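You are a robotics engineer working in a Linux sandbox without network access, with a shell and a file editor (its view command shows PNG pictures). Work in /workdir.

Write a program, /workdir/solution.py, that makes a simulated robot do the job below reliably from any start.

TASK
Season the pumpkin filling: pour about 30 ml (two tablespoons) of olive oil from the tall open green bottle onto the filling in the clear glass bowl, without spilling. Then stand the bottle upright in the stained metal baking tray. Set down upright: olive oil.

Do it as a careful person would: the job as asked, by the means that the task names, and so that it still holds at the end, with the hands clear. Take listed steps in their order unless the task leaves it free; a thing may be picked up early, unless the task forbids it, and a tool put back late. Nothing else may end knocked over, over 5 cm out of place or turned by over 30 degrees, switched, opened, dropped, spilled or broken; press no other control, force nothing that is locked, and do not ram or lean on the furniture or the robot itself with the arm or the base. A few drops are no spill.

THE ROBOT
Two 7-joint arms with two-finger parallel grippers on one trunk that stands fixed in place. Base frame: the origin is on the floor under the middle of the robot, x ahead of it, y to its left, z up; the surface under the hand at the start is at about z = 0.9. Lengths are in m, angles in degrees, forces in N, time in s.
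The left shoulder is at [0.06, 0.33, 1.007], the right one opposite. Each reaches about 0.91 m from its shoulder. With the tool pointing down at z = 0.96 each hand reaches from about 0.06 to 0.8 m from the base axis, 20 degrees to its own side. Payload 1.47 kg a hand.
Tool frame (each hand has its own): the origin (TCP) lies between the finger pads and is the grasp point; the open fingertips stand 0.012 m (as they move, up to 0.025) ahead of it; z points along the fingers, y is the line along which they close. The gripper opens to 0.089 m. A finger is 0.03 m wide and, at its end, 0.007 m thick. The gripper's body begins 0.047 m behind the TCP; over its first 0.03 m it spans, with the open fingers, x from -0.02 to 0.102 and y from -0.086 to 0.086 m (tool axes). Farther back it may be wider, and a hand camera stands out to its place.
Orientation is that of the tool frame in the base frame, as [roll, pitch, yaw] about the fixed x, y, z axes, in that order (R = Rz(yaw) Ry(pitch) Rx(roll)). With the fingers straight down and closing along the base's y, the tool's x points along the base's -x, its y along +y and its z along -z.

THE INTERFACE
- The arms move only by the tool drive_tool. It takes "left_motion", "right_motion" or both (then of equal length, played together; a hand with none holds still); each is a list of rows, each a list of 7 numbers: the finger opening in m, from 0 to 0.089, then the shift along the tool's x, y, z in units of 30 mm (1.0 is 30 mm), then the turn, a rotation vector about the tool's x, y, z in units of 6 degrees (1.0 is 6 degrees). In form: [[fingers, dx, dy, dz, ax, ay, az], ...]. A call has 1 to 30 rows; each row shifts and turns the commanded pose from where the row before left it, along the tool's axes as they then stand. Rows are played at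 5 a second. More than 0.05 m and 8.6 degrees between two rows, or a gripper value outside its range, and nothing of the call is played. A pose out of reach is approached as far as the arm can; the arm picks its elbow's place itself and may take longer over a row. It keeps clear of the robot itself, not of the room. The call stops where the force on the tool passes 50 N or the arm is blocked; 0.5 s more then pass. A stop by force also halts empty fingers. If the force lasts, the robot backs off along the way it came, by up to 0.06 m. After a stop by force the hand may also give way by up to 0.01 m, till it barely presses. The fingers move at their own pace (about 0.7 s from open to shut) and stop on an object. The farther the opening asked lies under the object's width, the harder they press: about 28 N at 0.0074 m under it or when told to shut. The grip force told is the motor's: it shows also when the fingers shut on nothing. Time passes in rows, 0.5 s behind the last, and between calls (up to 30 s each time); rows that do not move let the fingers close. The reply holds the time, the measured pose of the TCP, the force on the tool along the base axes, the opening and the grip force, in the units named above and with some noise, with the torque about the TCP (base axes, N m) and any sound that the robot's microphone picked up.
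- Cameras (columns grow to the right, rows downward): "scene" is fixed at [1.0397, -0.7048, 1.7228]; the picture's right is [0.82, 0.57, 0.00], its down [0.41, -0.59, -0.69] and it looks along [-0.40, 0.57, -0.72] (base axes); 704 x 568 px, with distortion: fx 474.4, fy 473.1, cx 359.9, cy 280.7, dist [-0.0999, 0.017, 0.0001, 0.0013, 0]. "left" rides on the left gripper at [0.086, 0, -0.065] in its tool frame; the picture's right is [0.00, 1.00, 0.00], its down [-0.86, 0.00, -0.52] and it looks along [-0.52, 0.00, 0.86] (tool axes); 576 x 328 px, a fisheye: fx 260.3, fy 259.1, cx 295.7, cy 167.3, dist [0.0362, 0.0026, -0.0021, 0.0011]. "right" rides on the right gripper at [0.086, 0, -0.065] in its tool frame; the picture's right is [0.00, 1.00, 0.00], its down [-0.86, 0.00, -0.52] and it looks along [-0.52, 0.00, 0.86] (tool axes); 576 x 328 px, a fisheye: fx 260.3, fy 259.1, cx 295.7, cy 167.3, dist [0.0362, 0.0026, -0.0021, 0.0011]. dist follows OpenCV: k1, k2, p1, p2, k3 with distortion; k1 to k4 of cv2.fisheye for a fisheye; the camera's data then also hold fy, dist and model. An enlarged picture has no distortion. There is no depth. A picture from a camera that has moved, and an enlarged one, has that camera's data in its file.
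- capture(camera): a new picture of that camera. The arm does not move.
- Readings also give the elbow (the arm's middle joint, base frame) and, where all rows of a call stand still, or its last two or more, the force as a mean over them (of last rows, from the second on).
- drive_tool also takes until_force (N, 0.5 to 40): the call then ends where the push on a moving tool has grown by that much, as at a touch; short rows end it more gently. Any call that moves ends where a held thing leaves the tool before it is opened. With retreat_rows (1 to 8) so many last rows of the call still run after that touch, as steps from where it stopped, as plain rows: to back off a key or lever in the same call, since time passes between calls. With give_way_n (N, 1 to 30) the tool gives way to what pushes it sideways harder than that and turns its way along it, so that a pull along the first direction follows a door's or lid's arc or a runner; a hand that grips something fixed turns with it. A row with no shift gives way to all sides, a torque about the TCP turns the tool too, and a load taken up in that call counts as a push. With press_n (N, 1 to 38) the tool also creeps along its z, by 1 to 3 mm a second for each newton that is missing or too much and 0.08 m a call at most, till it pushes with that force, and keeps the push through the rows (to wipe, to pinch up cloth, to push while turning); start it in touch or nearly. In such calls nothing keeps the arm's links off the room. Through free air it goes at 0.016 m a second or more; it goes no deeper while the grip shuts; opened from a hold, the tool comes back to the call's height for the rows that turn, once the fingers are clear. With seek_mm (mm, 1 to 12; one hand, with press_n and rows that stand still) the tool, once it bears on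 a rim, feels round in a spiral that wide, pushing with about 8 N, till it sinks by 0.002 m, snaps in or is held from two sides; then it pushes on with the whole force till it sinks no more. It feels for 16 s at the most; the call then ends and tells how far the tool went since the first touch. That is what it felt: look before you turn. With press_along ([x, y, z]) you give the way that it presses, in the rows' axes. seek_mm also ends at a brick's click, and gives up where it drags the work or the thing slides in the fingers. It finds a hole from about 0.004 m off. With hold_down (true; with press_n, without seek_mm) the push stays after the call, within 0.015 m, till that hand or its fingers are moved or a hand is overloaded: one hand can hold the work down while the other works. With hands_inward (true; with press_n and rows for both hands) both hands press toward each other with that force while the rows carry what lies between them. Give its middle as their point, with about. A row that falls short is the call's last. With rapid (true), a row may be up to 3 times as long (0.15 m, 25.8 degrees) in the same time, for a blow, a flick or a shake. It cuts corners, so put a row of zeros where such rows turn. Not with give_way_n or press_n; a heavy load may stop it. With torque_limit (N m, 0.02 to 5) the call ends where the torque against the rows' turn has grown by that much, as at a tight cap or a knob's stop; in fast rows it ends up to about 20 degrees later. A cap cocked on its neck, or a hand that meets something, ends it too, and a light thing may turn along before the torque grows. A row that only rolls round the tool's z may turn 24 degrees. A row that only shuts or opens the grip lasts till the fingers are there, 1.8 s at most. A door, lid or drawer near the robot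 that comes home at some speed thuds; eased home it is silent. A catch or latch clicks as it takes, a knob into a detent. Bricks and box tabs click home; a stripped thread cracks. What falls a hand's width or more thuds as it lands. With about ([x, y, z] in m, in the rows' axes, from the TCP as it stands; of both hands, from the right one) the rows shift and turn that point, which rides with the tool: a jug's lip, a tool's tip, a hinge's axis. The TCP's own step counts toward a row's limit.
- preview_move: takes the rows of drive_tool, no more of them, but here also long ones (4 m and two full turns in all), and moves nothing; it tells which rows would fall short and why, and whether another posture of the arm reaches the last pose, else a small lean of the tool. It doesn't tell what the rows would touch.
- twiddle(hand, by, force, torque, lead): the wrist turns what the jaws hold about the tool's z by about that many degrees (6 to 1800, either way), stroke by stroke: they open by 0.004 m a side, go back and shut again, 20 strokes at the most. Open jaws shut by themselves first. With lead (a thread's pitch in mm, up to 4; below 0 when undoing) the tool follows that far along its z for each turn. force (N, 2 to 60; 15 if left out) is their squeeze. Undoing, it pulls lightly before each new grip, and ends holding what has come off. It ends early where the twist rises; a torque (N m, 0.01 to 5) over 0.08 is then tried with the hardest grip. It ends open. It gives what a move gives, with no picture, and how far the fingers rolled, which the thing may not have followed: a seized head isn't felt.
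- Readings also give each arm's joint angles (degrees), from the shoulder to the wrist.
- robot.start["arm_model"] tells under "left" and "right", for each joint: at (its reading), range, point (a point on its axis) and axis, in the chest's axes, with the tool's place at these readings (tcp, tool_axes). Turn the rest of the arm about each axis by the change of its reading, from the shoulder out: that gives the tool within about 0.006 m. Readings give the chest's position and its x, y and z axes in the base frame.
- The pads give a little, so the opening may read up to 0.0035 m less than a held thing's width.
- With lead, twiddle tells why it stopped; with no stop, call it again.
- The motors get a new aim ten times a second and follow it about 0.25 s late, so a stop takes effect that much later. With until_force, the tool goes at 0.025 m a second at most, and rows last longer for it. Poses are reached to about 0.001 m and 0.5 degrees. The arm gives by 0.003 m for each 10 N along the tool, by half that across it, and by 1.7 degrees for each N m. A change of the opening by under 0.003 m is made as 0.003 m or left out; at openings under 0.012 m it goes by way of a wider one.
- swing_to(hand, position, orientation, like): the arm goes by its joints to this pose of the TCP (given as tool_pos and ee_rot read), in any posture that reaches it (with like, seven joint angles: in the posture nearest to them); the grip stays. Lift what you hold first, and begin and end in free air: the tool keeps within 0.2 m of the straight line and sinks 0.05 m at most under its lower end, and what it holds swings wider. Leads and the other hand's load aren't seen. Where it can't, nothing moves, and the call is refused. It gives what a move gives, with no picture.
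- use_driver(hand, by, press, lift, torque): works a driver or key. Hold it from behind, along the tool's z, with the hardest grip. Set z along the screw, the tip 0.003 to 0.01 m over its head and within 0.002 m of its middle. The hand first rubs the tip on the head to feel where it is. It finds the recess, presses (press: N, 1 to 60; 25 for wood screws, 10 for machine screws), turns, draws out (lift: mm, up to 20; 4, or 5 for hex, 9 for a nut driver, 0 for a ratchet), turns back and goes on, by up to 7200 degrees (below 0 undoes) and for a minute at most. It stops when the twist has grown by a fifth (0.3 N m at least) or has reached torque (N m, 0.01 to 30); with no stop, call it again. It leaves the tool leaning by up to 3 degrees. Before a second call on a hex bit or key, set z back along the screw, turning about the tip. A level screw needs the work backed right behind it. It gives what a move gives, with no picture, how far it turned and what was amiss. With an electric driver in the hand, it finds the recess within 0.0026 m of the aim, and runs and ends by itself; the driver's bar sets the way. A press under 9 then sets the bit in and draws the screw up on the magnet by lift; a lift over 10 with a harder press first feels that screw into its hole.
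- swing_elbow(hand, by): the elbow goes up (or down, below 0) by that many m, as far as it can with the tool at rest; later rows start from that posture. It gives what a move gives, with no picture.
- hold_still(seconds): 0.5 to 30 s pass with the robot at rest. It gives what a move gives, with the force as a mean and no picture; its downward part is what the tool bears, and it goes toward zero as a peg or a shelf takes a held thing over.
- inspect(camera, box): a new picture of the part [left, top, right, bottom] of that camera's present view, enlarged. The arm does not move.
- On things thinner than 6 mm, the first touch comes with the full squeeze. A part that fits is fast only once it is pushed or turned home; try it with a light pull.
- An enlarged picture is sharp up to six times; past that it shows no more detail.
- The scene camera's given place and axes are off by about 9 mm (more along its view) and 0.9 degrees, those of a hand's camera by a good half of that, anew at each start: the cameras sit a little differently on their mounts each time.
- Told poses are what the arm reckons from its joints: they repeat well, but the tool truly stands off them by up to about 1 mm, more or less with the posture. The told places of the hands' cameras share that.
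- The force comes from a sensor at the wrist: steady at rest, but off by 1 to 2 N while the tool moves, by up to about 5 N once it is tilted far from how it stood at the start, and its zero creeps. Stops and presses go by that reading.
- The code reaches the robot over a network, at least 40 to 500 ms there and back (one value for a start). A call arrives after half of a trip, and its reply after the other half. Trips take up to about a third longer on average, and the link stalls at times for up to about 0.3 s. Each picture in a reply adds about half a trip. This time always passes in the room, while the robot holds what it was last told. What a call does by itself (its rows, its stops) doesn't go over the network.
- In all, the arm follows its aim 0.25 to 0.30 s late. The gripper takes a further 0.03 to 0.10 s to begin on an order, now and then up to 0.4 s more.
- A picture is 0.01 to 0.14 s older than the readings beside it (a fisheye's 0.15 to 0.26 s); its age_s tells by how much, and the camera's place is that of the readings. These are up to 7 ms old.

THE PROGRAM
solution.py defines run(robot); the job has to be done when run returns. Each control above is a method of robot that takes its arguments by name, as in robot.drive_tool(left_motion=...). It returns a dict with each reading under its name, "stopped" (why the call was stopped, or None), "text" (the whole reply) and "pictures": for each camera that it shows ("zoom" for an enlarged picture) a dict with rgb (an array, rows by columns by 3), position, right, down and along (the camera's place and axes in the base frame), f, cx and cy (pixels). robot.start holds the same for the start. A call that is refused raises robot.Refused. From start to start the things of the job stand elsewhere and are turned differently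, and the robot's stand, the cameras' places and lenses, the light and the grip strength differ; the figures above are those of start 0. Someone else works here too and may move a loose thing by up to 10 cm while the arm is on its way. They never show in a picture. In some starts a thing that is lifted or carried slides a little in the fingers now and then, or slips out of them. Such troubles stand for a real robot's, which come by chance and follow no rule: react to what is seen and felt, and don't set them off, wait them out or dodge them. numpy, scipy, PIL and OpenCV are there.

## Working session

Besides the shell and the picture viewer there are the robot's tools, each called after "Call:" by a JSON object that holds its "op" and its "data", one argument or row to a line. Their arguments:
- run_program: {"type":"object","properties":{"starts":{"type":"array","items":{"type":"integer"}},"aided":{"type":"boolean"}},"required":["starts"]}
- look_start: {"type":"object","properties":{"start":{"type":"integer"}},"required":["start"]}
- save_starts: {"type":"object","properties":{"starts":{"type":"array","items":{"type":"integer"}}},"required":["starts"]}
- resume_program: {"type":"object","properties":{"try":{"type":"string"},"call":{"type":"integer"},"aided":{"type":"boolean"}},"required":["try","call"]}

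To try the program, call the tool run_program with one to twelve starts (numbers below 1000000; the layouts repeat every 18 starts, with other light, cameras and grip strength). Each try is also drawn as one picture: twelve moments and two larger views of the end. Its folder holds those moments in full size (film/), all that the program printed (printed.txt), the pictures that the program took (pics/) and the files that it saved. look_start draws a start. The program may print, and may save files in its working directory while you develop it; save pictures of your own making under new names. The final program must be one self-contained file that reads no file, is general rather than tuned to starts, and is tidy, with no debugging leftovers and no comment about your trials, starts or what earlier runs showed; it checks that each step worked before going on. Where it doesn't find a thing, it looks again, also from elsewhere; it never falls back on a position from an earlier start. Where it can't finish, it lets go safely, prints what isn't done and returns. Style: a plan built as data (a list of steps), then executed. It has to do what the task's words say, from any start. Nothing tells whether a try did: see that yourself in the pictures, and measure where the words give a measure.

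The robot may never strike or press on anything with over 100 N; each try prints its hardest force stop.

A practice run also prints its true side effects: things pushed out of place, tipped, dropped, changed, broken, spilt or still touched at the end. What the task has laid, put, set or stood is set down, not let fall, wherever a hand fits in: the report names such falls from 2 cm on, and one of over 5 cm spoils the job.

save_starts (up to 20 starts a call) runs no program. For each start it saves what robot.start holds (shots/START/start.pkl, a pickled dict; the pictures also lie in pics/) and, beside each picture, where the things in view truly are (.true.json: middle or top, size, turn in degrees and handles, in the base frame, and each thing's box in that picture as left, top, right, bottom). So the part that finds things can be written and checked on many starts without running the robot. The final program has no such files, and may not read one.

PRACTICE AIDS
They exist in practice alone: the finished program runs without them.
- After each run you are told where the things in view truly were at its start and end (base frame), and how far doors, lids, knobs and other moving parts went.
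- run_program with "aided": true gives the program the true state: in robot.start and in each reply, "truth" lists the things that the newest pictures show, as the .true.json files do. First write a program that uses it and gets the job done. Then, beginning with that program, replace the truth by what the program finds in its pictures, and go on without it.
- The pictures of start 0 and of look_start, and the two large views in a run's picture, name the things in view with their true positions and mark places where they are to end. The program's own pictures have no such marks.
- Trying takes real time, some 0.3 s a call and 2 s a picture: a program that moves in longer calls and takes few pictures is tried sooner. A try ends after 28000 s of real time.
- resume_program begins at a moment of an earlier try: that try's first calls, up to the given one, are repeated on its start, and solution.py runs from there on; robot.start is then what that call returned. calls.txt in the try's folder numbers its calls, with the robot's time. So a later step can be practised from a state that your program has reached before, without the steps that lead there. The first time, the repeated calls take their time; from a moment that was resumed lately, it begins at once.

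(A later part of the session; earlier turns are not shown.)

View /tmp/v6.png

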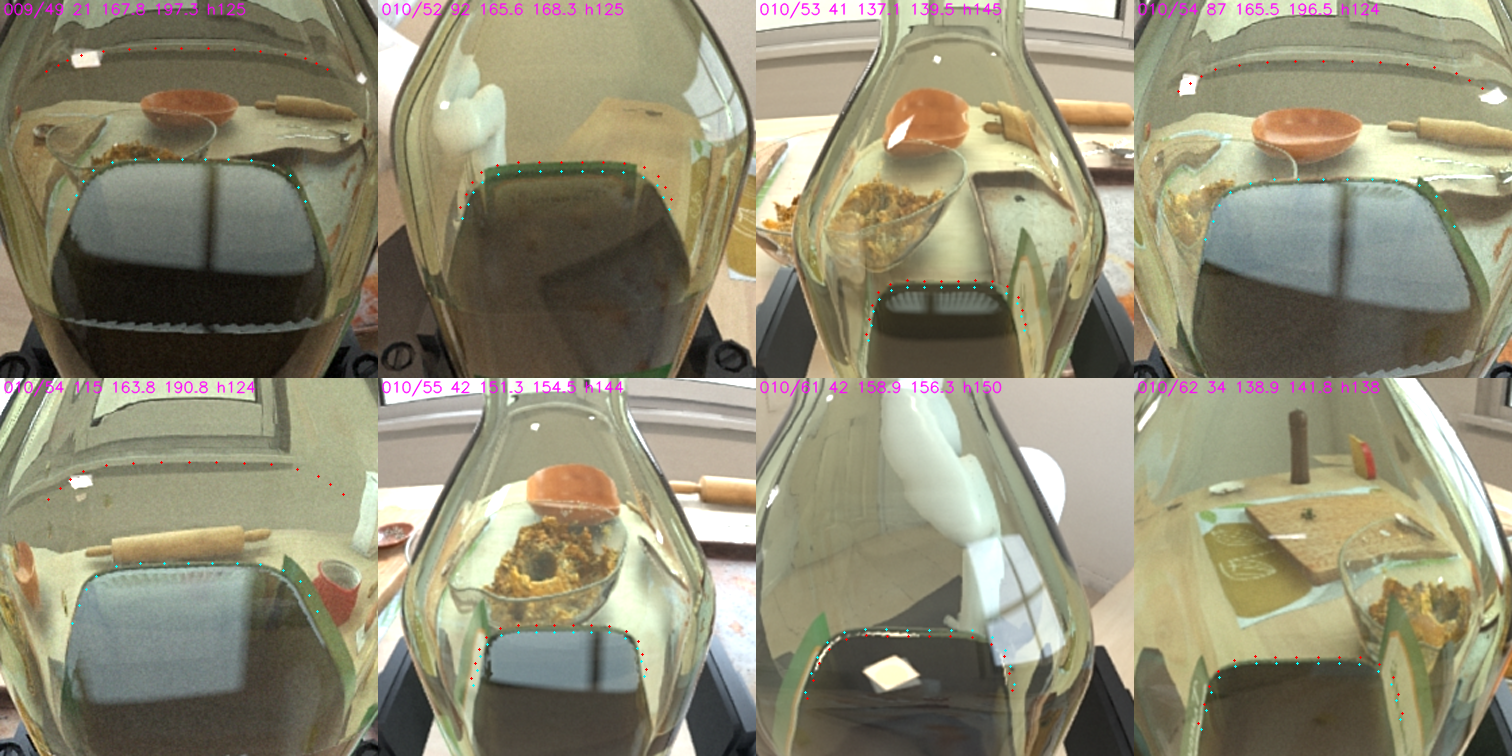

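```bash
cd /workdir/dev; ls; cat build.sh; wc -l p*.py; cat p0_head.py p1_plan.py
```

```text
aid1.py
aid2.py
base.py
build.sh
cache_003_start4_mounts.pkl
cache_005_start58_mounts.pkl
cache_006_start18_mounts.pkl
cache_006_start19_mounts.pkl
cache_006_start20_mounts.pkl
cache_006_start21_mounts.pkl
cache_006_start23_mounts.pkl
cache_006_start24_mounts.pkl
cache_006_start25_mounts.pkl
cache_006_start26_mounts.pkl
cache_006_start28_mounts.pkl
cache_006_start29_mounts.pkl
cache_006_start30_mounts.pkl
e1.py
e2.py
e3.py
ev.py
feas.py
feas2.py
feas3.py
feas4.py
feas5.py
feas6.py
fing.pkl
fing.py
fing2.py
flow.pkl
flow.py
flow2.py
flowrows.pkl
force.py
hand_data.py
ikfit.py
inhand.pkl
inhand2.pkl
kin.py
lens.npy
lens.py
lens2.py
lib.py
mode_cal.py
mode_label.py
mode_scan.py
mode_spill.py
old_p4.txt
onset.py
p0_head.py
p1_plan.py
p2_view.py
p3_see.py
p4_gauge.py
p5_job.py
pick.py
prof.py
prof2.py
ref.pkl
rel.py
sheet.py
show.py
sil.pkl
sil.py
sil2.pkl
sil2.py
slips.py
spheres.py
t1.py
t10.py
t11.py
t12.py
t13.py
t14.py
t15.py
t2.py
t3.py
t4.py
t5.py
t6.py
t7.py
t8.py
t9.py
topview.py
true_ml.json
v1.py
v2.py
v3.py
v4.py
v5.py
v6.py
v7.py
v8.py
views.pkl
z2.py
zapp.pkl
zdata.pkl
zdata.py
#!/bin/bash
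cd /workdir/dev; cat p0_head.py p1_plan.py p2_view.py p3_see.py p4_gauge.py p5_job.py "$@" > /workdir/solution.py; python -m pyflakes /workdir/solution.py 2>/dev/null; python -c "import ast;ast.parse(open('/workdir/solution.py').read())" && wc -l /workdir/solution.py
  114 p0_head.py
  282 p1_plan.py
  125 p2_view.py
  192 p3_see.py
   92 p4_gauge.py
  460 p5_job.py
    5 pick.py
   20 prof.py
   28 prof2.py
 1318 total
"""Pour about 30 ml of olive oil onto the filling, then stand the bottle in the baking tray."""
import itertools
import warnings
from dataclasses import dataclass, replace

import cv2
import numpy as np
from scipy.ndimage import gaussian_filter1d
from scipy.optimize import minimize
from scipy.spatial.transform import Rotation

# The things (m). Heights on the bottle count from its bottom.
TABLE_Z = 0.9
BOTTLE_HEIGHT, BOTTLE_HALF, BOTTLE_CORNER, NECK_RADIUS = 0.288, 0.0305, 0.0143, 0.0135
SHOULDER_HEIGHTS = np.linspace(0.19, 0.23, 9)
SHOULDER_WIDTHS = np.array([1.0, 0.99, 0.92, 0.785, 0.625, 0.445, 0.265, 0.08, 0.0])
BOWL_RADIUS, BOWL_TOP, FILLING_Z = 0.112, 1.001, 0.945
TRAY_HALF, TRAY_TOP, TRAY_FLOOR = (0.226, 0.161), 0.925, 0.902
CLUTTER_TOP = 0.93

# How the bottle is handled (m, degrees, N).
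GRIP_HEIGHT = 0.125
STANDOFF = 0.10
HOVER_PITCH = 25.0
GRASP_TIERS = ((STANDOFF, (0,), 0.3), (0.075, (0,), 0.2), (0.075, (7, -7), 0.1), (0.075, (14, -14), 0.0))
CARRY_GAP = 0.045
OPEN, SHUT = 0.089, 0.0
LIFT_SLIDE, CARRY_SLIDE = 0.012, 0.03
BOTTLE_MOVED, BOWL_MOVED = 0.025, 0.035
LEAST_WEIGHT = 3.5
MOST_SETBACKS = 10

# The pour.
POUR_ML, POUR_SLACK = 30.0, 3.0
FIRST_SHARE = 0.8
ML_PER_M = 2850.0
FLOW_ML, FLOW_POWER = 0.9, 2.45
DWELL_ROWS = 8
MOST_PULSES = 6

# The robot.
WATCH_HEIGHT = 1.29
WATCH_POSTS = (((0.25, 0.42, 1.38), (0.48, -0.05, 0.95)), ((0.45, 0.48, 1.36), (0.42, -0.05, 0.95)))
ROW_SHIFT, ROW_TURN, ROWS_A_CALL = 0.03, np.radians(6), 30
HANDS = ("right", "left")
CAMERAS = ("scene",) + HANDS
CAMERA_PLACE = np.array([0.086, 0.0, -0.065])
CAMERA_AXES = Rotation.from_matrix([[0, 1, 0], [-0.856, 0, -0.517], [-0.517, 0, 0.856]]).as_matrix()
UP = np.array([0.0, 0.0, 1.0])


class Trouble(Exception):
    """A step did not work out."""


# ---------------------------------------------------------------- geometry

def unit(v):
    return np.asarray(v, float) / np.linalg.norm(v)


def heading(azimuth):
    return np.array([np.cos(np.radians(azimuth)), np.sin(np.radians(azimuth)), 0.0])


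def wrap(angle, period=360.0):
    return (angle + period / 2) % period - period / 2


def at(xy, z):
    return np.array([xy[0], xy[1], z])


def turn(vector):
    return cv2.Rodrigues(np.asarray(vector, float))[0]


def turn_between(first, second):
    """Rotation vector (base axes) that takes one orientation to another."""
    return Rotation.from_matrix(second @ first.T).as_rotvec()


def level_hand(azimuth, roll=0.0):
    """Tool axes with the fingers level along an azimuth, the camera on top, then rolled."""
    z = heading(azimuth)
    return np.column_stack([UP, np.cross(z, UP), z]) @ turn([0, 0, np.radians(roll)])


def azimuth_of(axes):
    return np.degrees(np.arctan2(axes[1, 2], axes[0, 2]))


def alike(first, second, distance, angle):
    """Whether two poses lie within a distance and an angle of each other."""
    turned = np.degrees(np.linalg.norm(turn_between(first[1], second[1])))
    return np.linalg.norm(first[0] - second[0]) < distance and turned < angle


def well_inside(tray, place, margin):
    """Whether a place lies at least a margin inside the tray's outer edge."""
    offset = at(place[:2] - tray[0], 0)
    return all(abs(offset @ heading(tray[1] + 90 * i)) < TRAY_HALF[i] - margin for i in (0, 1))


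def line(start, goal, step=0.03, angle=8.0):
    """Evenly spaced poses from one pose (left out) to another."""
    shift, spin = goal[0] - start[0], turn_between(start[1], goal[1])
    count = int(np.ceil(max(np.linalg.norm(shift) / step, np.degrees(np.linalg.norm(spin)) / angle, 1e-6)))
    return [(start[0] + shift * t, turn(spin * t) @ start[1]) for t in np.arange(1, count + 1) / count]


def through(start, goals, **spacing):
    return [pose for a, b in zip([start] + goals, goals) for pose in line(a, b, **spacing)]


# ---------------------------------------------------------------- the arms' model

HAND_BALLS = np.array([
    [0, 0, -0.25, 0.05], [0, 0, -0.19, 0.045], [0, 0, -0.14, 0.045], [0, 0, -0.09, 0.045],
    [-0.045, 0, -0.085, 0.027], [0.05, 0, -0.10, 0.015], [0.086, 0, -0.068, 0.02],
    [0, 0.06, -0.055, 0.026], [0, -0.06, -0.055, 0.026], [0, 0.045, -0.005, 0.017], [0, -0.045, -0.005, 0.017]])
FINGER_BALLS = 5
MAST_XY, MAST_RADIUS = np.array([-0.08, 0.0]), 0.06


class ArmModel:
    """Kinematics of one arm, and balls that cover its links."""

    def __init__(self, start, hand):
        model = start["arm_model"][hand]
        chest, origin = np.array(start["chest axes"], float).T, np.array(start["chest position"], float)
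        self.rest, self.range = np.radians(model["at"]), np.radians(model["range"])
        self.points = np.array(model["point"]) @ chest.T + origin
        self.axes = np.array([unit(chest @ axis) for axis in model["axis"]])
        self.cross = np.array([np.cross(np.eye(3), axis) for axis in self.axes])
        self.tcp = chest @ model["tcp"] + origin
        self.tool = Rotation.from_matrix(chest @ np.array(model["tool_axes"]).T).as_matrix()
        self.shoulder = self.points[0]

    def forward(self, joints):
        """TCP, tool axes, and a point on and the direction of each joint's axis."""
        change = (joints - self.rest)[:, None, None]
        turns = np.eye(3) + np.sin(change) * self.cross + (1 - np.cos(change)) * (self.cross @ self.cross)
        rot, shift, points, axes = np.eye(3), np.zeros(3), np.empty((7, 3)), np.empty((7, 3))
        for i in range(7):
            points[i], axes[i] = rot @ self.points[i] + shift, rot @ self.axes[i]
            rot = rot @ turns[i]
            shift = points[i] - rot @ self.points[i]
        return rot @ self.tcp + shift, rot @ self.tool, points, axes

    def solve(self, pose, joints, rounds=8):
        """The joints that reach a pose by the least change, as the arm's own control does; or None."""
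        for _ in range(rounds):
            tcp, tool, points, axes = self.forward(joints)
            error = np.concatenate([pose[0] - tcp, 0.3 * cv2.Rodrigues(pose[1] @ tool.T)[0][:, 0]])
            if error @ error < 1e-6:
                return joints
            jacobian = np.vstack([np.cross(axes, tcp - points).T, 0.3 * axes.T])
            step = jacobian.T @ np.linalg.solve(jacobian @ jacobian.T + 1e-4 * np.eye(6), error)
            joints = np.clip(joints + step * min(1.0, 0.4 / np.abs(step).max()), *self.range.T)
        return None

    def postures(self, pose, joints):
        """Distinct ways to reach a pose, with the elbow and the wrist in various places."""
        found = []
        aim = pose[0] - 0.25 * pose[1][:, 2] - self.shoulder
        pan = np.arctan2(aim[1], aim[0]) * np.sign(self.axes[0, 2])
        for swivel, side in itertools.product((0.0, 0.6, -0.6, 1.1, -1.1), (1, -1)):
            seed = np.array([pan - swivel, 0.3 * abs(swivel), swivel, 2.0, 1.7 * side, 1.2, -2.3 * side])
            for guess in ([joints] if not found and swivel == 0 and side == 1 else []) + [seed]:
                q = self.solve(pose, guess, rounds=25)
                if q is not None and all(np.abs(q - other).max() > 0.25 for other in found):
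                    found.append(q)
        return found

    def balls(self, joints):
        """Centres and radii: three for the upper arm, three for the elbow, then forearm and hand."""
        tcp, tool, points, axes = self.forward(joints)
        shoulder, top, elbow, wrist = points[1:5]
        fore = axes[4] * np.sign(axes[4] @ (wrist - elbow))
        bend = wrist - 0.3425 * fore
        links = [(shoulder + 0.04 * axes[1], 0.085), (0.6 * shoulder + 0.4 * top + 0.03 * axes[1], 0.08),
                 (0.25 * shoulder + 0.75 * top, 0.06),
                 (elbow, 0.06), (elbow - 0.07 * axes[3], 0.055), (bend - 0.04 * axes[3] + 0.03 * fore, 0.06),
                 (bend + 0.12 * fore, 0.05), (bend + 0.19 * fore + 0.01 * axes[5], 0.05),
                 (wrist - 0.08 * fore + 0.055 * axes[5], 0.045), (wrist + 0.055 * axes[5], 0.045), (wrist, 0.05)]
        centres = np.vstack([[centre for centre, _ in links], tcp + HAND_BALLS[:, :3] @ tool.T])
        return centres, np.concatenate([[radius for _, radius in links], HAND_BALLS[:, 3]])


def post_gap(centres, radii, xy, radius, top):
    """Distance of balls from an upright cylinder."""
    aside = np.linalg.norm(centres[:, :2] - xy, axis=1) - radius
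    above = centres[:, 2] - top
    return np.hypot(np.maximum(aside, 0), np.maximum(above, 0)) + np.minimum(np.maximum(aside, above), 0) - radii


@dataclass(frozen=True)
class Room:
    """What an arm has to keep clear of."""
    other: tuple
    bowl: np.ndarray = None
    bottle: np.ndarray = None
    leeway: float = 0.0
    grasping: bool = False
    held_at: float = None

    def gap(self, model, joints):
        centres, radii = model.balls(joints)
        own_base = post_gap(centres[8:], radii[8:], model.shoulder[:2], 0.07, model.shoulder[2])
        own_upper = np.linalg.norm(centres[8:, None] - centres[:3], axis=2) - radii[8:, None] - radii[:3]
        other = np.linalg.norm(centres[:, None] - self.other[0], axis=2) - radii[:, None] - self.other[1]
        floor = np.where(np.abs(centres[:, 1]) + radii > 0.68, TABLE_Z + 0.2, CLUTTER_TOP)
        gaps = [own_base.min(), own_upper.min(), other.min() - 0.02, (centres[:, 2] - radii - floor)[3:].min(),
                post_gap(centres, radii, MAST_XY, MAST_RADIUS, 2.0).min()]
        if self.bottle is not None:
            count = len(radii) - (FINGER_BALLS + 3 if self.grasping else 0)
            gaps.append(post_gap(centres, radii, self.bottle, 0.04, TABLE_Z + 0.22)[:count].min())
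            gaps.append(post_gap(centres, radii, self.bottle, 0.017 + self.leeway, TABLE_Z + BOTTLE_HEIGHT)[:count].min())
        if self.bowl is not None:
            gaps.append(post_gap(centres, radii, self.bowl, BOWL_RADIUS, BOWL_TOP).min())
        if self.bowl is not None and self.held_at is not None:
            tcp, tool = model.forward(joints)[:2]
            along = np.array([0.03, 0.07, 0.11, 0.15, 0.19, 0.27]) - self.held_at
            held = tcp + along[:, None] * tool[:, 0]
            gaps.append(post_gap(held, np.array([0.036] * 5 + [0.018]), self.bowl, BOWL_RADIUS, BOWL_TOP).min())
        return min(gaps)


def slack(model, room, joints):
    """How comfortable a posture is: 1 is ample room, 0 is touching something or at a joint's end."""
    to_limit = np.minimum(joints - model.range[:, 0], model.range[:, 1] - joints).min()
    stretch = joints[3] - np.radians(28)
    return min(1.0, room.gap(model, joints) / 0.025, (to_limit - 0.03) / 0.2, stretch / 0.3)


def rehearse(model, room, joints, poses, need=0.0):
    """Follow poses on the model. Gives the least slack and the last joints; gives up at or below need."""
    least = 1.0
    for pose in poses:
        reached = model.solve(pose, joints)
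        if reached is None or np.abs(reached - joints).max() > 0.6:
            return -1.0, joints
        joints = reached
        least = min(least, slack(model, room, joints))
        if least <= need:
            break
    return least, joints


# ---------------------------------------------------------------- the motions of the job

def watch_pose(eye, target):
    """The hand's pose that puts its camera at eye, upright and looking at target."""
    along = unit(np.subtract(target, eye))
    right = unit(np.cross(along, UP))
    axes = np.column_stack([right, np.cross(along, right), along]) @ CAMERA_AXES
    return np.array(eye) - axes @ CAMERA_PLACE, axes


def grasp_poses(bottle, azimuth, standoff):
    """Above the bottle and looking down at it, just behind it, and round it."""
    axes = level_hand(azimuth)
    grasp = at(bottle, TABLE_Z + GRIP_HEIGHT)
    return [(grasp - (standoff + 0.02) * axes[:, 2] + 0.22 * UP, axes @ turn([0, -np.radians(HOVER_PITCH), 0])),
            (grasp - standoff * axes[:, 2], axes), (grasp, axes)]


def pour_pose(bowl, azimuth, way, tilt, held_at):
    """The hand's pose that tilts the bottle (way: +1 or -1 about the fingers) with its lip over the bowl."""
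    axes = level_hand(azimuth, way * tilt)
    toward = way * level_hand(azimuth)[:, 1]
    back = np.interp(tilt, [0, 45, 70], [0.205, 0.205, 0.172])
    height = np.interp(tilt, [0, 15, 45, 70, 85], [CARRY_GAP, 0.05, 0.045, 0.03, 0.035])
    pivot = at(bowl, TABLE_Z + GRIP_HEIGHT + height) - back * toward
    return pivot + (held_at - GRIP_HEIGHT) * axes[:, 0], axes


def carry_routes(start, goal, bowl, model):
    """Level ways between two poses: straight, or bowed away from the bowl or from the shoulder."""
    middle = (start[0] + goal[0]) / 2
    axes = turn(turn_between(start[1], goal[1]) / 2) @ start[1]
    away = [unit(at(middle[:2] - centre, 0)) for centre in (bowl, model.shoulder[:2])]
    return [[goal]] + [[(middle + shift, axes), goal] for shift in (0.07 * away[0], 0.1 * away[1], 0.14 * away[0])]


def best_route(model, room, joints, start, goal, need=0.0):
    best = (-1.0, joints, None)
    for route in carry_routes(start, goal, room.bowl, model):
        least, end = rehearse(model, room, joints, through(start, route, step=0.04, angle=12), max(need, best[0]))
        if least > max(need, best[0]):
            best = (least, end, route)
        if least > 0.8 or (best[2] is None and least < 0 and model.solve(goal, end, rounds=20) is None):
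            break
    return best


def plan_set_down(model, room, joints, tray, need=0.0, enough=0.85):
    """The best way to carry the bottle to the tray, lower it and draw back: (slack, route) or None."""
    start, best = model.forward(joints)[:2], None
    centre, yaw = tray
    inward = heading(yaw) * np.sign(heading(yaw) @ at(model.shoulder[:2] - centre, 0))
    spots = [(0.0, centre)] + [(shift, centre + shift * inward[:2]) for shift in (0.05, 0.1)]
    swings = sorted(range(-120, 121, 20), key=abs)
    for (shift, spot), swing in itertools.product(spots, swings):
        axes = level_hand(azimuth_of(start[1]) + swing)
        down = at(spot, TRAY_FLOOR + room.held_at)
        above = (down + CARRY_GAP * UP, axes)
        floor = (best[0] if best else need) + 3 * shift
        if floor >= 1 or np.linalg.norm(down - 0.25 * axes[:, 2] - model.shoulder) > 0.72:
            continue
        least, q, route = best_route(model, room, joints, start, above, floor)
        if route is None:
            continue
        clear = (down - STANDOFF * axes[:, 2] + 0.02 * UP, axes)
        last, _ = rehearse(model, replace(room, held_at=None), q, through(above, [(down, axes), clear], step=0.05))
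        if min(least, last) > floor:
            best = (min(least, last) - 3 * shift, route)
            if best[0] >= enough:
                break
    return best


def plan_pour(model, room, joints, tray, need=0.0, enough=0.8):
    """The best place to pour from that also leads on to the tray: (slack, route, azimuth, way) or None."""
    start, best = model.forward(joints)[:2], None
    for swing, way in itertools.product(sorted(range(-160, 161, 20), key=abs), (1, -1)):
        azimuth = azimuth_of(start[1]) + swing
        station = pour_pose(room.bowl, azimuth, way, 0, room.held_at)
        floor = best[0] if best else need
        wrist = station[0] - 0.25 * station[1][:, 2]
        if station[0][0] > room.bowl[0] + 0.05 or np.linalg.norm(wrist - model.shoulder) > 0.68:
            continue
        least, q, route = best_route(model, room, joints, start, station, floor)
        if route is None:
            continue
        tilts = [pour_pose(room.bowl, azimuth, way, tilt, room.held_at) for tilt in (15, 30, 45, 60, 75, 92)]
        least = min(least, rehearse(model, room, q, tilts, floor)[0])
        onward = plan_set_down(model, room, q, tray, floor, min(least, enough)) if least > floor else None
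        if onward:
            best = (min(least, onward[0]), route, azimuth, way)
            if best[0] >= enough:
                break
    return best


def rehearse_swing(model, room, start, goal):
    """The least slack on the straight way between two sets of joint angles."""
    return min(slack(model, room, start + (goal - start) * t) for t in np.linspace(0.05, 1, 20))


def rehearse_entry(model, room, joints, near, grasp):
    """Follow the hand from behind the bottle round it and up with it."""
    lifted = (grasp[0] + CARRY_GAP * UP, grasp[1])
    return rehearse(model, replace(room, grasping=True), joints, through(near, [grasp, lifted], step=0.05))


@dataclass(frozen=True)
class Grasp:
    """From which side the bottle is taken, and the joints with which the hand hovers before it."""
    hand: str
    azimuth: float
    skew: float
    standoff: float
    hover: np.ndarray


def grasp_options(hand, model, room, joints, yaw, skew, standoff):
    """Each face and posture in which an arm can take the bottle: (slack, grasp, joints with the bottle lifted)."""
    for azimuth in wrap(yaw + skew + np.arange(4) * 90.0):
        hover, near, grasp = grasp_poses(room.bottle, azimuth, standoff)
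        for q in model.postures(near, joints):
            rise, above = rehearse(model, room, q, [near] + line(near, hover, step=0.05))
            enter, lifted = rehearse_entry(model, room, q, near, grasp) if rise > 0 else (rise, q)
            if enter > 0:
                swing = rehearse_swing(model, replace(room, leeway=0.04), joints, above)
                yield min(rise, enter, swing), Grasp(hand, azimuth, skew, standoff, above), lifted


def plan_grasp(models, joints, bottle, yaw, bowl, tray, liking):
    """The grasp, by either arm, that leaves the most room for the whole job; or None."""
    rooms = {hand: Room(models[other].balls(joints[other]), bowl, bottle) for hand, other in zip(HANDS, HANDS[::-1])}
    best, best_worth = None, 0.0
    for standoff, skews, enough in GRASP_TIERS:
        options = [option for hand in HANDS for skew in skews
                   for option in grasp_options(hand, models[hand], rooms[hand], joints[hand], yaw, skew, standoff)]
        for least, grasp, lifted in sorted(options, key=lambda option: -min(option[0], 0.8) * liking(option[1])):
            need = best_worth / liking(grasp)
            if min(least, 0.8) > need:
                room = replace(rooms[grasp.hand], bottle=None, held_at=GRIP_HEIGHT)
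                pour = plan_pour(models[grasp.hand], room, lifted, tray, need, min(least, 0.8))
                if pour:
                    best, best_worth = grasp, min(least, pour[0], 0.8) * liking(grasp)
        if best_worth > enough:
            break
    return best
```

```bash
cd /workdir/dev; cat p2_view.py p3_see.py
```

```text
# ---------------------------------------------------------------- pictures

class View:
    """A picture, with its camera's geometry."""

    def __init__(self, picture):
        self.rgb = np.asarray(picture["rgb"], np.float32)
        self.eye = np.array(picture["position"], float)
        self.axes = np.array([picture[name] for name in ("right", "down", "along")], float)
        self.focal = np.array([picture["f"], picture.get("fy", picture["f"])], float)
        self.centre = np.array([picture["cx"], picture["cy"]], float)
        self.fisheye = picture.get("model") == "fisheye"
        self.distortion = picture.get("dist", [0.0] * 5)
        self.size = np.array(self.rgb.shape[1::-1])

    def project(self, points):
        """Pixels (column, row) of points; those behind the camera land far outside the picture."""
        x, y, z = np.moveaxis((np.asarray(points, float) - self.eye) @ self.axes.T, -1, 0)
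        if self.fisheye:
            radius = np.maximum(np.hypot(x, y), 1e-9)
            angle = np.arctan2(radius, z)
            scale = angle * np.polyval([*self.distortion[::-1], 1.0], angle ** 2) / radius
            flat, valid = np.stack([x * scale, y * scale], -1), angle < 1.05
        else:
            k1, k2, p1, p2, k3 = self.distortion
            x, y = x / np.maximum(z, 1e-6), y / np.maximum(z, 1e-6)
            square = x * x + y * y
            scale = np.polyval([k3, k2, k1, 1.0], square)
            flat = np.stack([x * scale + 2 * p1 * x * y + p2 * (square + 2 * x * x),
                             y * scale + 2 * p2 * x * y + p1 * (square + 2 * y * y)], -1)
            valid = square < 2.0
        return np.where(valid[..., None], flat * self.focal + self.centre, -1000.0)

    def sample(self, image, points):
        """An image of this view's size, read at points; zero outside the picture."""
        return read(image, self.project(points))

    def slopes(self, blur):
        """How the logarithm of the brightness changes along the columns and the rows, per width of blur."""
        smooth = cv2.GaussianBlur(np.log(self.rgb.sum(2) + 30), (0, 0), blur)
        return np.dstack(np.gradient(smooth)[::-1]) * np.float32(blur)

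    def edges(self, slopes, outline):
        """At each point of an outline that runs clockwise in the picture: how much brighter it is outside."""
        pixels = self.project(outline)
        along, slope = np.gradient(pixels, axis=-2), read(slopes, pixels)
        return (slope[..., 0] * along[..., 1] - slope[..., 1] * along[..., 0]) / (np.linalg.norm(along, axis=-1) + 1e-9)


def read(image, pixels):
    grid = pixels.astype(np.float32).reshape(-1, pixels.shape[-2], 2)
    values = np.concatenate([cv2.remap(image, part, None, cv2.INTER_LINEAR)
                             for part in np.array_split(grid, len(grid) // 30000 + 1)])
    return values.reshape(pixels.shape[:-1] + image.shape[2:])


def evidence(edges, against):
    """How surely edges are there (0 to 1); those that are darker outside count for the share against."""
    strength = np.tanh(edges / 0.1)
    return np.maximum(strength, -against * strength)


def grid(centre, reach, step):
    """Rows of evenly spaced values about a centre."""
    ticks = [middle + gap * np.arange(-round(far / gap), round(far / gap) + 1)
             for middle, far, gap in np.broadcast(centre, reach, step)]
    return np.stack(np.meshgrid(*ticks, indexing="ij"), -1).reshape(-1, len(ticks))


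def in_batches(score, rows):
    return np.concatenate([score(part) for part in np.array_split(rows, len(rows) // 1000 + 1)])


def search(score, centre, reach, step):
    """The best of a grid of candidates about a centre, and its score. score takes many candidates at once."""
    candidates = grid(centre, reach, step)
    scores = in_batches(score, candidates)
    return candidates[scores.argmax()], scores.max()


def rounded_square(half, corner, spacing):
    """Points round a level square with rounded corners, clockwise from above and from the middle of its +x side."""
    arc = [half - corner + corner * heading(angle) for angle in np.linspace(0, 90, 30)]
    quarter = np.array([[half, 0, 0], *arc, [0, half, 0]]) * [1, -1, 0]
    way = np.concatenate([[0], np.cumsum(np.linalg.norm(np.diff(quarter, axis=0), axis=1))])
    count = round(way[-1] / spacing)
    points = np.column_stack([np.interp((np.arange(count) + 0.5) * way[-1] / count, way, axis) for axis in quarter.T])
    return np.vstack([points @ turn(UP * np.pi / 2 * quarters) for quarters in range(4)])


def polyline(corners, spacing):
    """Points along straight lines between corners."""
    corners = np.array(corners, float)
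    return np.vstack([np.linspace(a, b, int(np.linalg.norm(b - a) / spacing) + 2)[1:-1] for a, b in zip(corners, corners[1:])])


FINGER_EDGE = polyline([[0.015, -0.0537, -0.018], [0.015, -0.052, 0.011], [0.015, -0.0445, 0.011],
                        [-0.0145, -0.0445, 0.011], [-0.0145, -0.0445, -0.02]], 0.0015)
FINGER_EDGES = np.stack([FINGER_EDGE, FINGER_EDGE[::-1] * [1, -1, 1]])


class Mount:
    """How far a hand's camera sits from its told place (tool axes), judged by where it sees the open fingers.

    The brightest value that each pixel has ever had shows the dark fingers on a light ground.
    """

    def __init__(self, picture):
        self.brightest, self.offset, self.sharpness = np.asarray(picture["rgb"]), np.zeros(3), 0.09

    def learn(self, picture, pose):
        self.brightest = np.maximum(self.brightest, picture["rgb"])
        view, offset = View({**picture, "rgb": self.brightest}), np.zeros(3)
        for blur, reach, step in ((3.0, 0.02, 0.002), (1.5, 0.003, 0.0006), (1.0, 0.0006, 0.0002)):
            slopes = view.slopes(blur)

            def score(offsets):
                outlines = pose[0] + (FINGER_EDGES - offsets[:, None, None]) @ pose[1].T
                return np.clip(view.edges(slopes, outlines), -0.05, 0.15).mean((1, 2))

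            offset, sharpness = search(score, offset, reach, step)
        if sharpness > self.sharpness:
            self.offset, self.sharpness = offset, sharpness


# ---------------------------------------------------------------- finding things

GRID = 0.005
PLACES = np.stack(np.meshgrid(np.arange(0.1, 1.1, GRID), np.arange(-0.7, 0.55, GRID), indexing="ij"), -1)
YAWS = np.arange(0.0, 90.0, 3.0)
FOOT = rounded_square(BOTTLE_HALF - 0.0015, BOTTLE_CORNER - 0.0015, 0.008) + 0.003 * UP


@dataclass(frozen=True)
class Bottle:
    """Where the bottle stands, the way one of its clear faces looks, and how well each of YAWS has fitted."""
    xy: np.ndarray
    yaw: float = 0.0
    fits: np.ndarray = 0.0


def section(heights):
    """The bottle's sections are squares with rounded corners: half the length of their flats, and the corners' radius."""
    share = np.interp(heights, SHOULDER_HEIGHTS, SHOULDER_WIDTHS)
    return np.array([share * (BOTTLE_HALF - BOTTLE_CORNER), NECK_RADIUS + share * (BOTTLE_CORNER - NECK_RADIUS)])


def bottle_sides(eyes, upward):
    """The bottle's left and right edge at some heights, as seen from eyes; all in the bottle's own frame."""
    heights, side = np.stack([upward, upward[::-1]]), np.array([[-1.0], [1.0]])
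    (flat, corner), taper = section(heights), (section(heights + 0.001) - section(heights - 0.001)) / 0.002
    x, y, z = eyes.T[:, :, None, None]
    normal = np.arctan2(y, x) + side * 1.2
    for _ in range(2):
        sign_x, sign_y = np.sign(np.cos(normal)), np.sign(np.sin(normal))
        to_x, to_y = x - sign_x * flat, y - sign_y * flat
        graze = corner + (z - heights) * (taper[1] + taper[0] * (sign_x * np.cos(normal) + sign_y * np.sin(normal)))
        normal = np.arctan2(to_y, to_x) + side * np.arccos(np.clip(graze / np.hypot(to_x, to_y), -1, 1))
    return np.stack([sign_x * flat + corner * np.cos(normal), sign_y * flat + corner * np.sin(normal),
                     np.broadcast_to(heights, normal.shape)], -1)


def bottle_scorer(view, near, blur):
    """A function that tells how well a view shows the outline of bottles at rows of (x, y, yaw)."""
    slopes = view.slopes(max(0.9, blur * view.focal[0] / np.linalg.norm(at(near, TABLE_Z + 0.1) - view.eye)))
    upward = np.arange(0.01, 0.28, max(0.006, 4 * blur))

    def score(rows):
        axes = Rotation.from_euler("z", rows[:, 2], degrees=True).as_matrix().transpose(0, 2, 1)
        bottoms = np.column_stack([rows[:, :2], np.full(len(rows), TABLE_Z)])
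        eyes = np.einsum("nij,nj->ni", axes, view.eye - bottoms)
        sides = evidence(view.edges(slopes, bottoms[:, None, None] + bottle_sides(eyes, upward) @ axes[:, None]), 0.4)
        foot = evidence(view.edges(slopes, bottoms[:, None] + FOOT @ axes), 0.0)
        facing = eyes[:, :2] @ FOOT[:, :2].T > 0.2 * BOTTLE_HALF * np.linalg.norm(eyes[:, :2], axis=1, keepdims=True)
        return 0.7 * sides.mean((1, 2)) + 0.3 * (foot * facing).sum(1) / np.maximum(facing.sum(1), 1)

    return score


def bottle_chart(view, places):
    """How well a view shows a bottle at each of some places, whichever way it is turned."""
    xy = places.reshape(-1, 2)
    yaws = np.degrees(np.arctan2(*(view.eye[:2] - xy).T[::-1])) + 15
    score = bottle_scorer(view, xy.mean(0), 0.003)
    return in_batches(score, np.column_stack([xy, yaws])).reshape(places.shape[:2])


def agreed_place(views, charts):
    """The index of the place that the views' charts agree on, allowing for the cameras' errors, and its score."""
    total = 0.0
    for view, chart in zip(views, charts):
        allowance = 5 if view.fisheye else 9
        total = total + 0.8 * cv2.dilate(chart, np.ones((allowance, allowance))) + 0.2 * chart
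    return np.unravel_index(total.argmax(), total.shape), total.max() / len(views)


def spot_bottle(views):
    """Roughly where on the table the bottle stands, or None."""
    places = PLACES[:160, 30:220]
    index, score = agreed_place(views, [bottle_chart(view, places) for view in views])
    DEBUG.append(score)
    return Bottle(places[index]) if score > 0.4 else None


def fit_bottle(views, known, reach):
    """The bottle as near views show it, within reach of where it was known to be; or None."""
    fitted = []
    for view in views:
        offsets = grid(np.zeros(2), reach, 0.004)
        chart = bottle_chart(view, known.xy + offsets[None])[0] + 0.05 * (np.linalg.norm(offsets, axis=1) < 0.02)
        rough = known.xy + offsets[chart.argmax()]
        rough, _ = search(bottle_scorer(view, rough, 0.0015), [*rough, 0.0], (0.01, 0.01, 40), (0.002, 0.002, 10))
        score = bottle_scorer(view, rough[:2], 0.0007)
        fitted.append([search(score, [*rough[:2], yaw], (0.004, 0.004, 0), 0.001) for yaw in YAWS])
    scores = np.array([[score for _, score in row] for row in fitted])
    fits = known.fits + scores.sum(0)
    best = gaussian_filter1d(fits, 1.0, mode="wrap").argmax()
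    DEBUG.append(scores[:, best])
    sure = [row[best][0][:2] for row in fitted if row[best][1] > 0.4]
    return Bottle(np.mean(sure, axis=0), known.yaw + wrap(YAWS[best] - known.yaw, 90), fits) if sure else None


def face_clear_side(views, bottle):
    """The bottle with its yaw on a clear face: print shows as changes of brightness from line to line."""
    patch = grid(np.array([0.09, 0.0]), (0.05, 0.014), 0.001).reshape(101, -1, 2)
    printed = 0.0
    for view, quarter in itertools.product(views, range(4)):
        normal = heading(bottle.yaw + 90 * quarter)
        face = at(bottle.xy, TABLE_Z) + BOTTLE_HALF * normal + patch @ [UP, np.cross(UP, normal)]
        facing = normal @ unit(at(view.eye - face.mean((0, 1)), 0))
        brightness = cv2.GaussianBlur(np.log(view.sample(view.rgb, face).sum(2) + 30), (0, 0), 1.0)
        lines = np.percentile(np.abs(brightness[3:] - brightness[:-3]), 80)
        if facing > 0.3: DEBUG.append((quarter, round(facing, 2), round(float(lines), 2)))
        printed += max(facing - 0.3, 0) * np.tanh(np.log(lines / 0.1 + 1e-6)) * (-1) ** quarter
    return replace(bottle, yaw=bottle.yaw + 90 * (printed > 0))


def top_view(view, height):
    """The logarithm of the colours over PLACES at a height, less their usual value; zero where the picture ends."""
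    colours = view.sample(view.rgb, np.dstack([PLACES, np.full(PLACES.shape[:2], height)]))
    shown = cv2.erode(np.uint8(colours.sum(2) > 6), np.ones((3, 3))) > 0
    logs = np.log(colours + 8)
    return (logs - np.median(logs[shown], axis=0)) * shown[..., None] if shown.any() else 0 * logs


def filling_chart(view):
    """How much each of PLACES looks like the middle of a heap of rough, yellow filling."""
    red, green, blue = np.moveaxis(top_view(view, FILLING_Z), 2, 0)
    yellow = np.clip((green - blue) / 0.5, 0, 1) * np.clip(1 + (red - green) / 0.1, 0, 1) * np.clip(2 - (red - green) / 0.25, 0, 1)
    rough = np.clip(cv2.GaussianBlur(np.abs(green - cv2.GaussianBlur(green, (0, 0), 1.5)), (0, 0), 1.5) / 0.06, 0, 1)
    disc = np.float32(np.linalg.norm(grid([0, 0], 0.07, GRID), axis=1).reshape(29, 29) < 0.07)
    return cv2.filter2D(np.float32(yellow * rough), -1, disc / disc.sum(), borderType=cv2.BORDER_CONSTANT)


def fit_rim(view, guess):
    """The middle of the glass bowl's rim, a thin line in the picture, near a guess; and how much it stands out."""
    slopes, places = view.slopes(0.6), grid(guess, 0.05, 0.002)
    ring = BOWL_RADIUS * np.array([heading(angle) for angle in range(0, 360, 4)]) + BOWL_TOP * UP

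    def score(rows):
        pixels = view.project(np.pad(rows, ((0, 0), (0, 1)))[:, None] + ring)
        along = np.gradient(pixels, axis=1)
        along /= np.linalg.norm(along, axis=2, keepdims=True) + 1e-9
        across = along[..., ::-1] * [1, -1]
        outer, inner = read(slopes, pixels + 0.8 * across), read(slopes, pixels - 0.8 * across)
        ridge = np.abs(((outer - inner) * across).sum(2)) - np.abs((outer * along).sum(2)) - np.abs((inner * along).sum(2))
        shown = ((pixels > 0) & (pixels < view.size)).all(2)
        return np.tanh(np.maximum(ridge, 0) / 0.04).sum(1) / np.maximum(shown.sum(1), 30)

    scores = in_batches(score, places)
    middle = places[scores.argmax()]
    return middle, scores.max() - scores[np.linalg.norm(places - middle, axis=1) > 0.02].max()


def find_bowl(views, known=None):
    """The middle of the bowl, found by its filling and then by its rim; or None."""
    index, heap = agreed_place(views, [filling_chart(view) for view in views])
    best = (0.0, PLACES[index] if heap > 0.45 else None)
    for guess in [PLACES[index]] + ([] if known is None else [known]):
        rims = [(*fit_rim(view, guess), np.linalg.norm(at(guess, BOWL_TOP) - view.eye)) for view in views]
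        weights = np.array([(clearness > 0.1) * clearness / distance ** 3 for _, clearness, distance in rims])
        if weights.sum() > best[0]:
            best = (weights.sum(), np.average([rim[0] for rim in rims], axis=0, weights=weights))
    return best[1]


def tray_templates(yaw):
    """Weights for the brightness (a dark rim) and the blueness (a grey floor) of the tray seen from above."""
    offsets = grid([0, 0], 62 * GRID, GRID) @ turn(UP * np.radians(yaw))[:2, :2]
    inside = (np.array(TRAY_HALF) - np.abs(offsets)).min(1).reshape(125, 125)
    table, rim, floor = (np.float32((inside > low) & (inside < low + 0.02)) for low in (-0.03, 0.0, 0.04))
    table, rim, floor = table / table.sum(), rim / rim.sum(), floor / floor.sum()
    return 0.35 * (table + floor) - 0.7 * rim, 0.3 * (floor - table)


def find_tray(views, known=None):
    """The tray's middle and the way its long side runs, or None. A known tray is sought near where it was."""
    yaws = np.arange(0, 180, 4) if known is None else known[1] + np.arange(-32, 33, 4)
    allowed = True if known is None else np.linalg.norm(PLACES - known[0], axis=2) < 0.14
    layers = []
    for view in views:
        red, green, blue = np.moveaxis(top_view(view, TRAY_TOP), 2, 0)
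        lighter = green - cv2.GaussianBlur(green, (0, 0), 5)
        layers.append(np.float32([np.clip(lighter / 0.6, -0.5, 0.5), np.clip((blue - red) / 0.3, 0, 1)]))
    best = (0.22, None)
    for yaw in yaws:
        templates = tray_templates(yaw)
        charts = [allowed * sum(cv2.filter2D(layer, -1, template, borderType=cv2.BORDER_CONSTANT)
                                for layer, template in zip(pair, templates)) for pair in layers]
        index, score = agreed_place(views, charts)
        if score > best[0]:
            best = (score, (PLACES[index], yaw))
    DEBUG.append(best[0])
    return best[1]
DEBUG=[]
```

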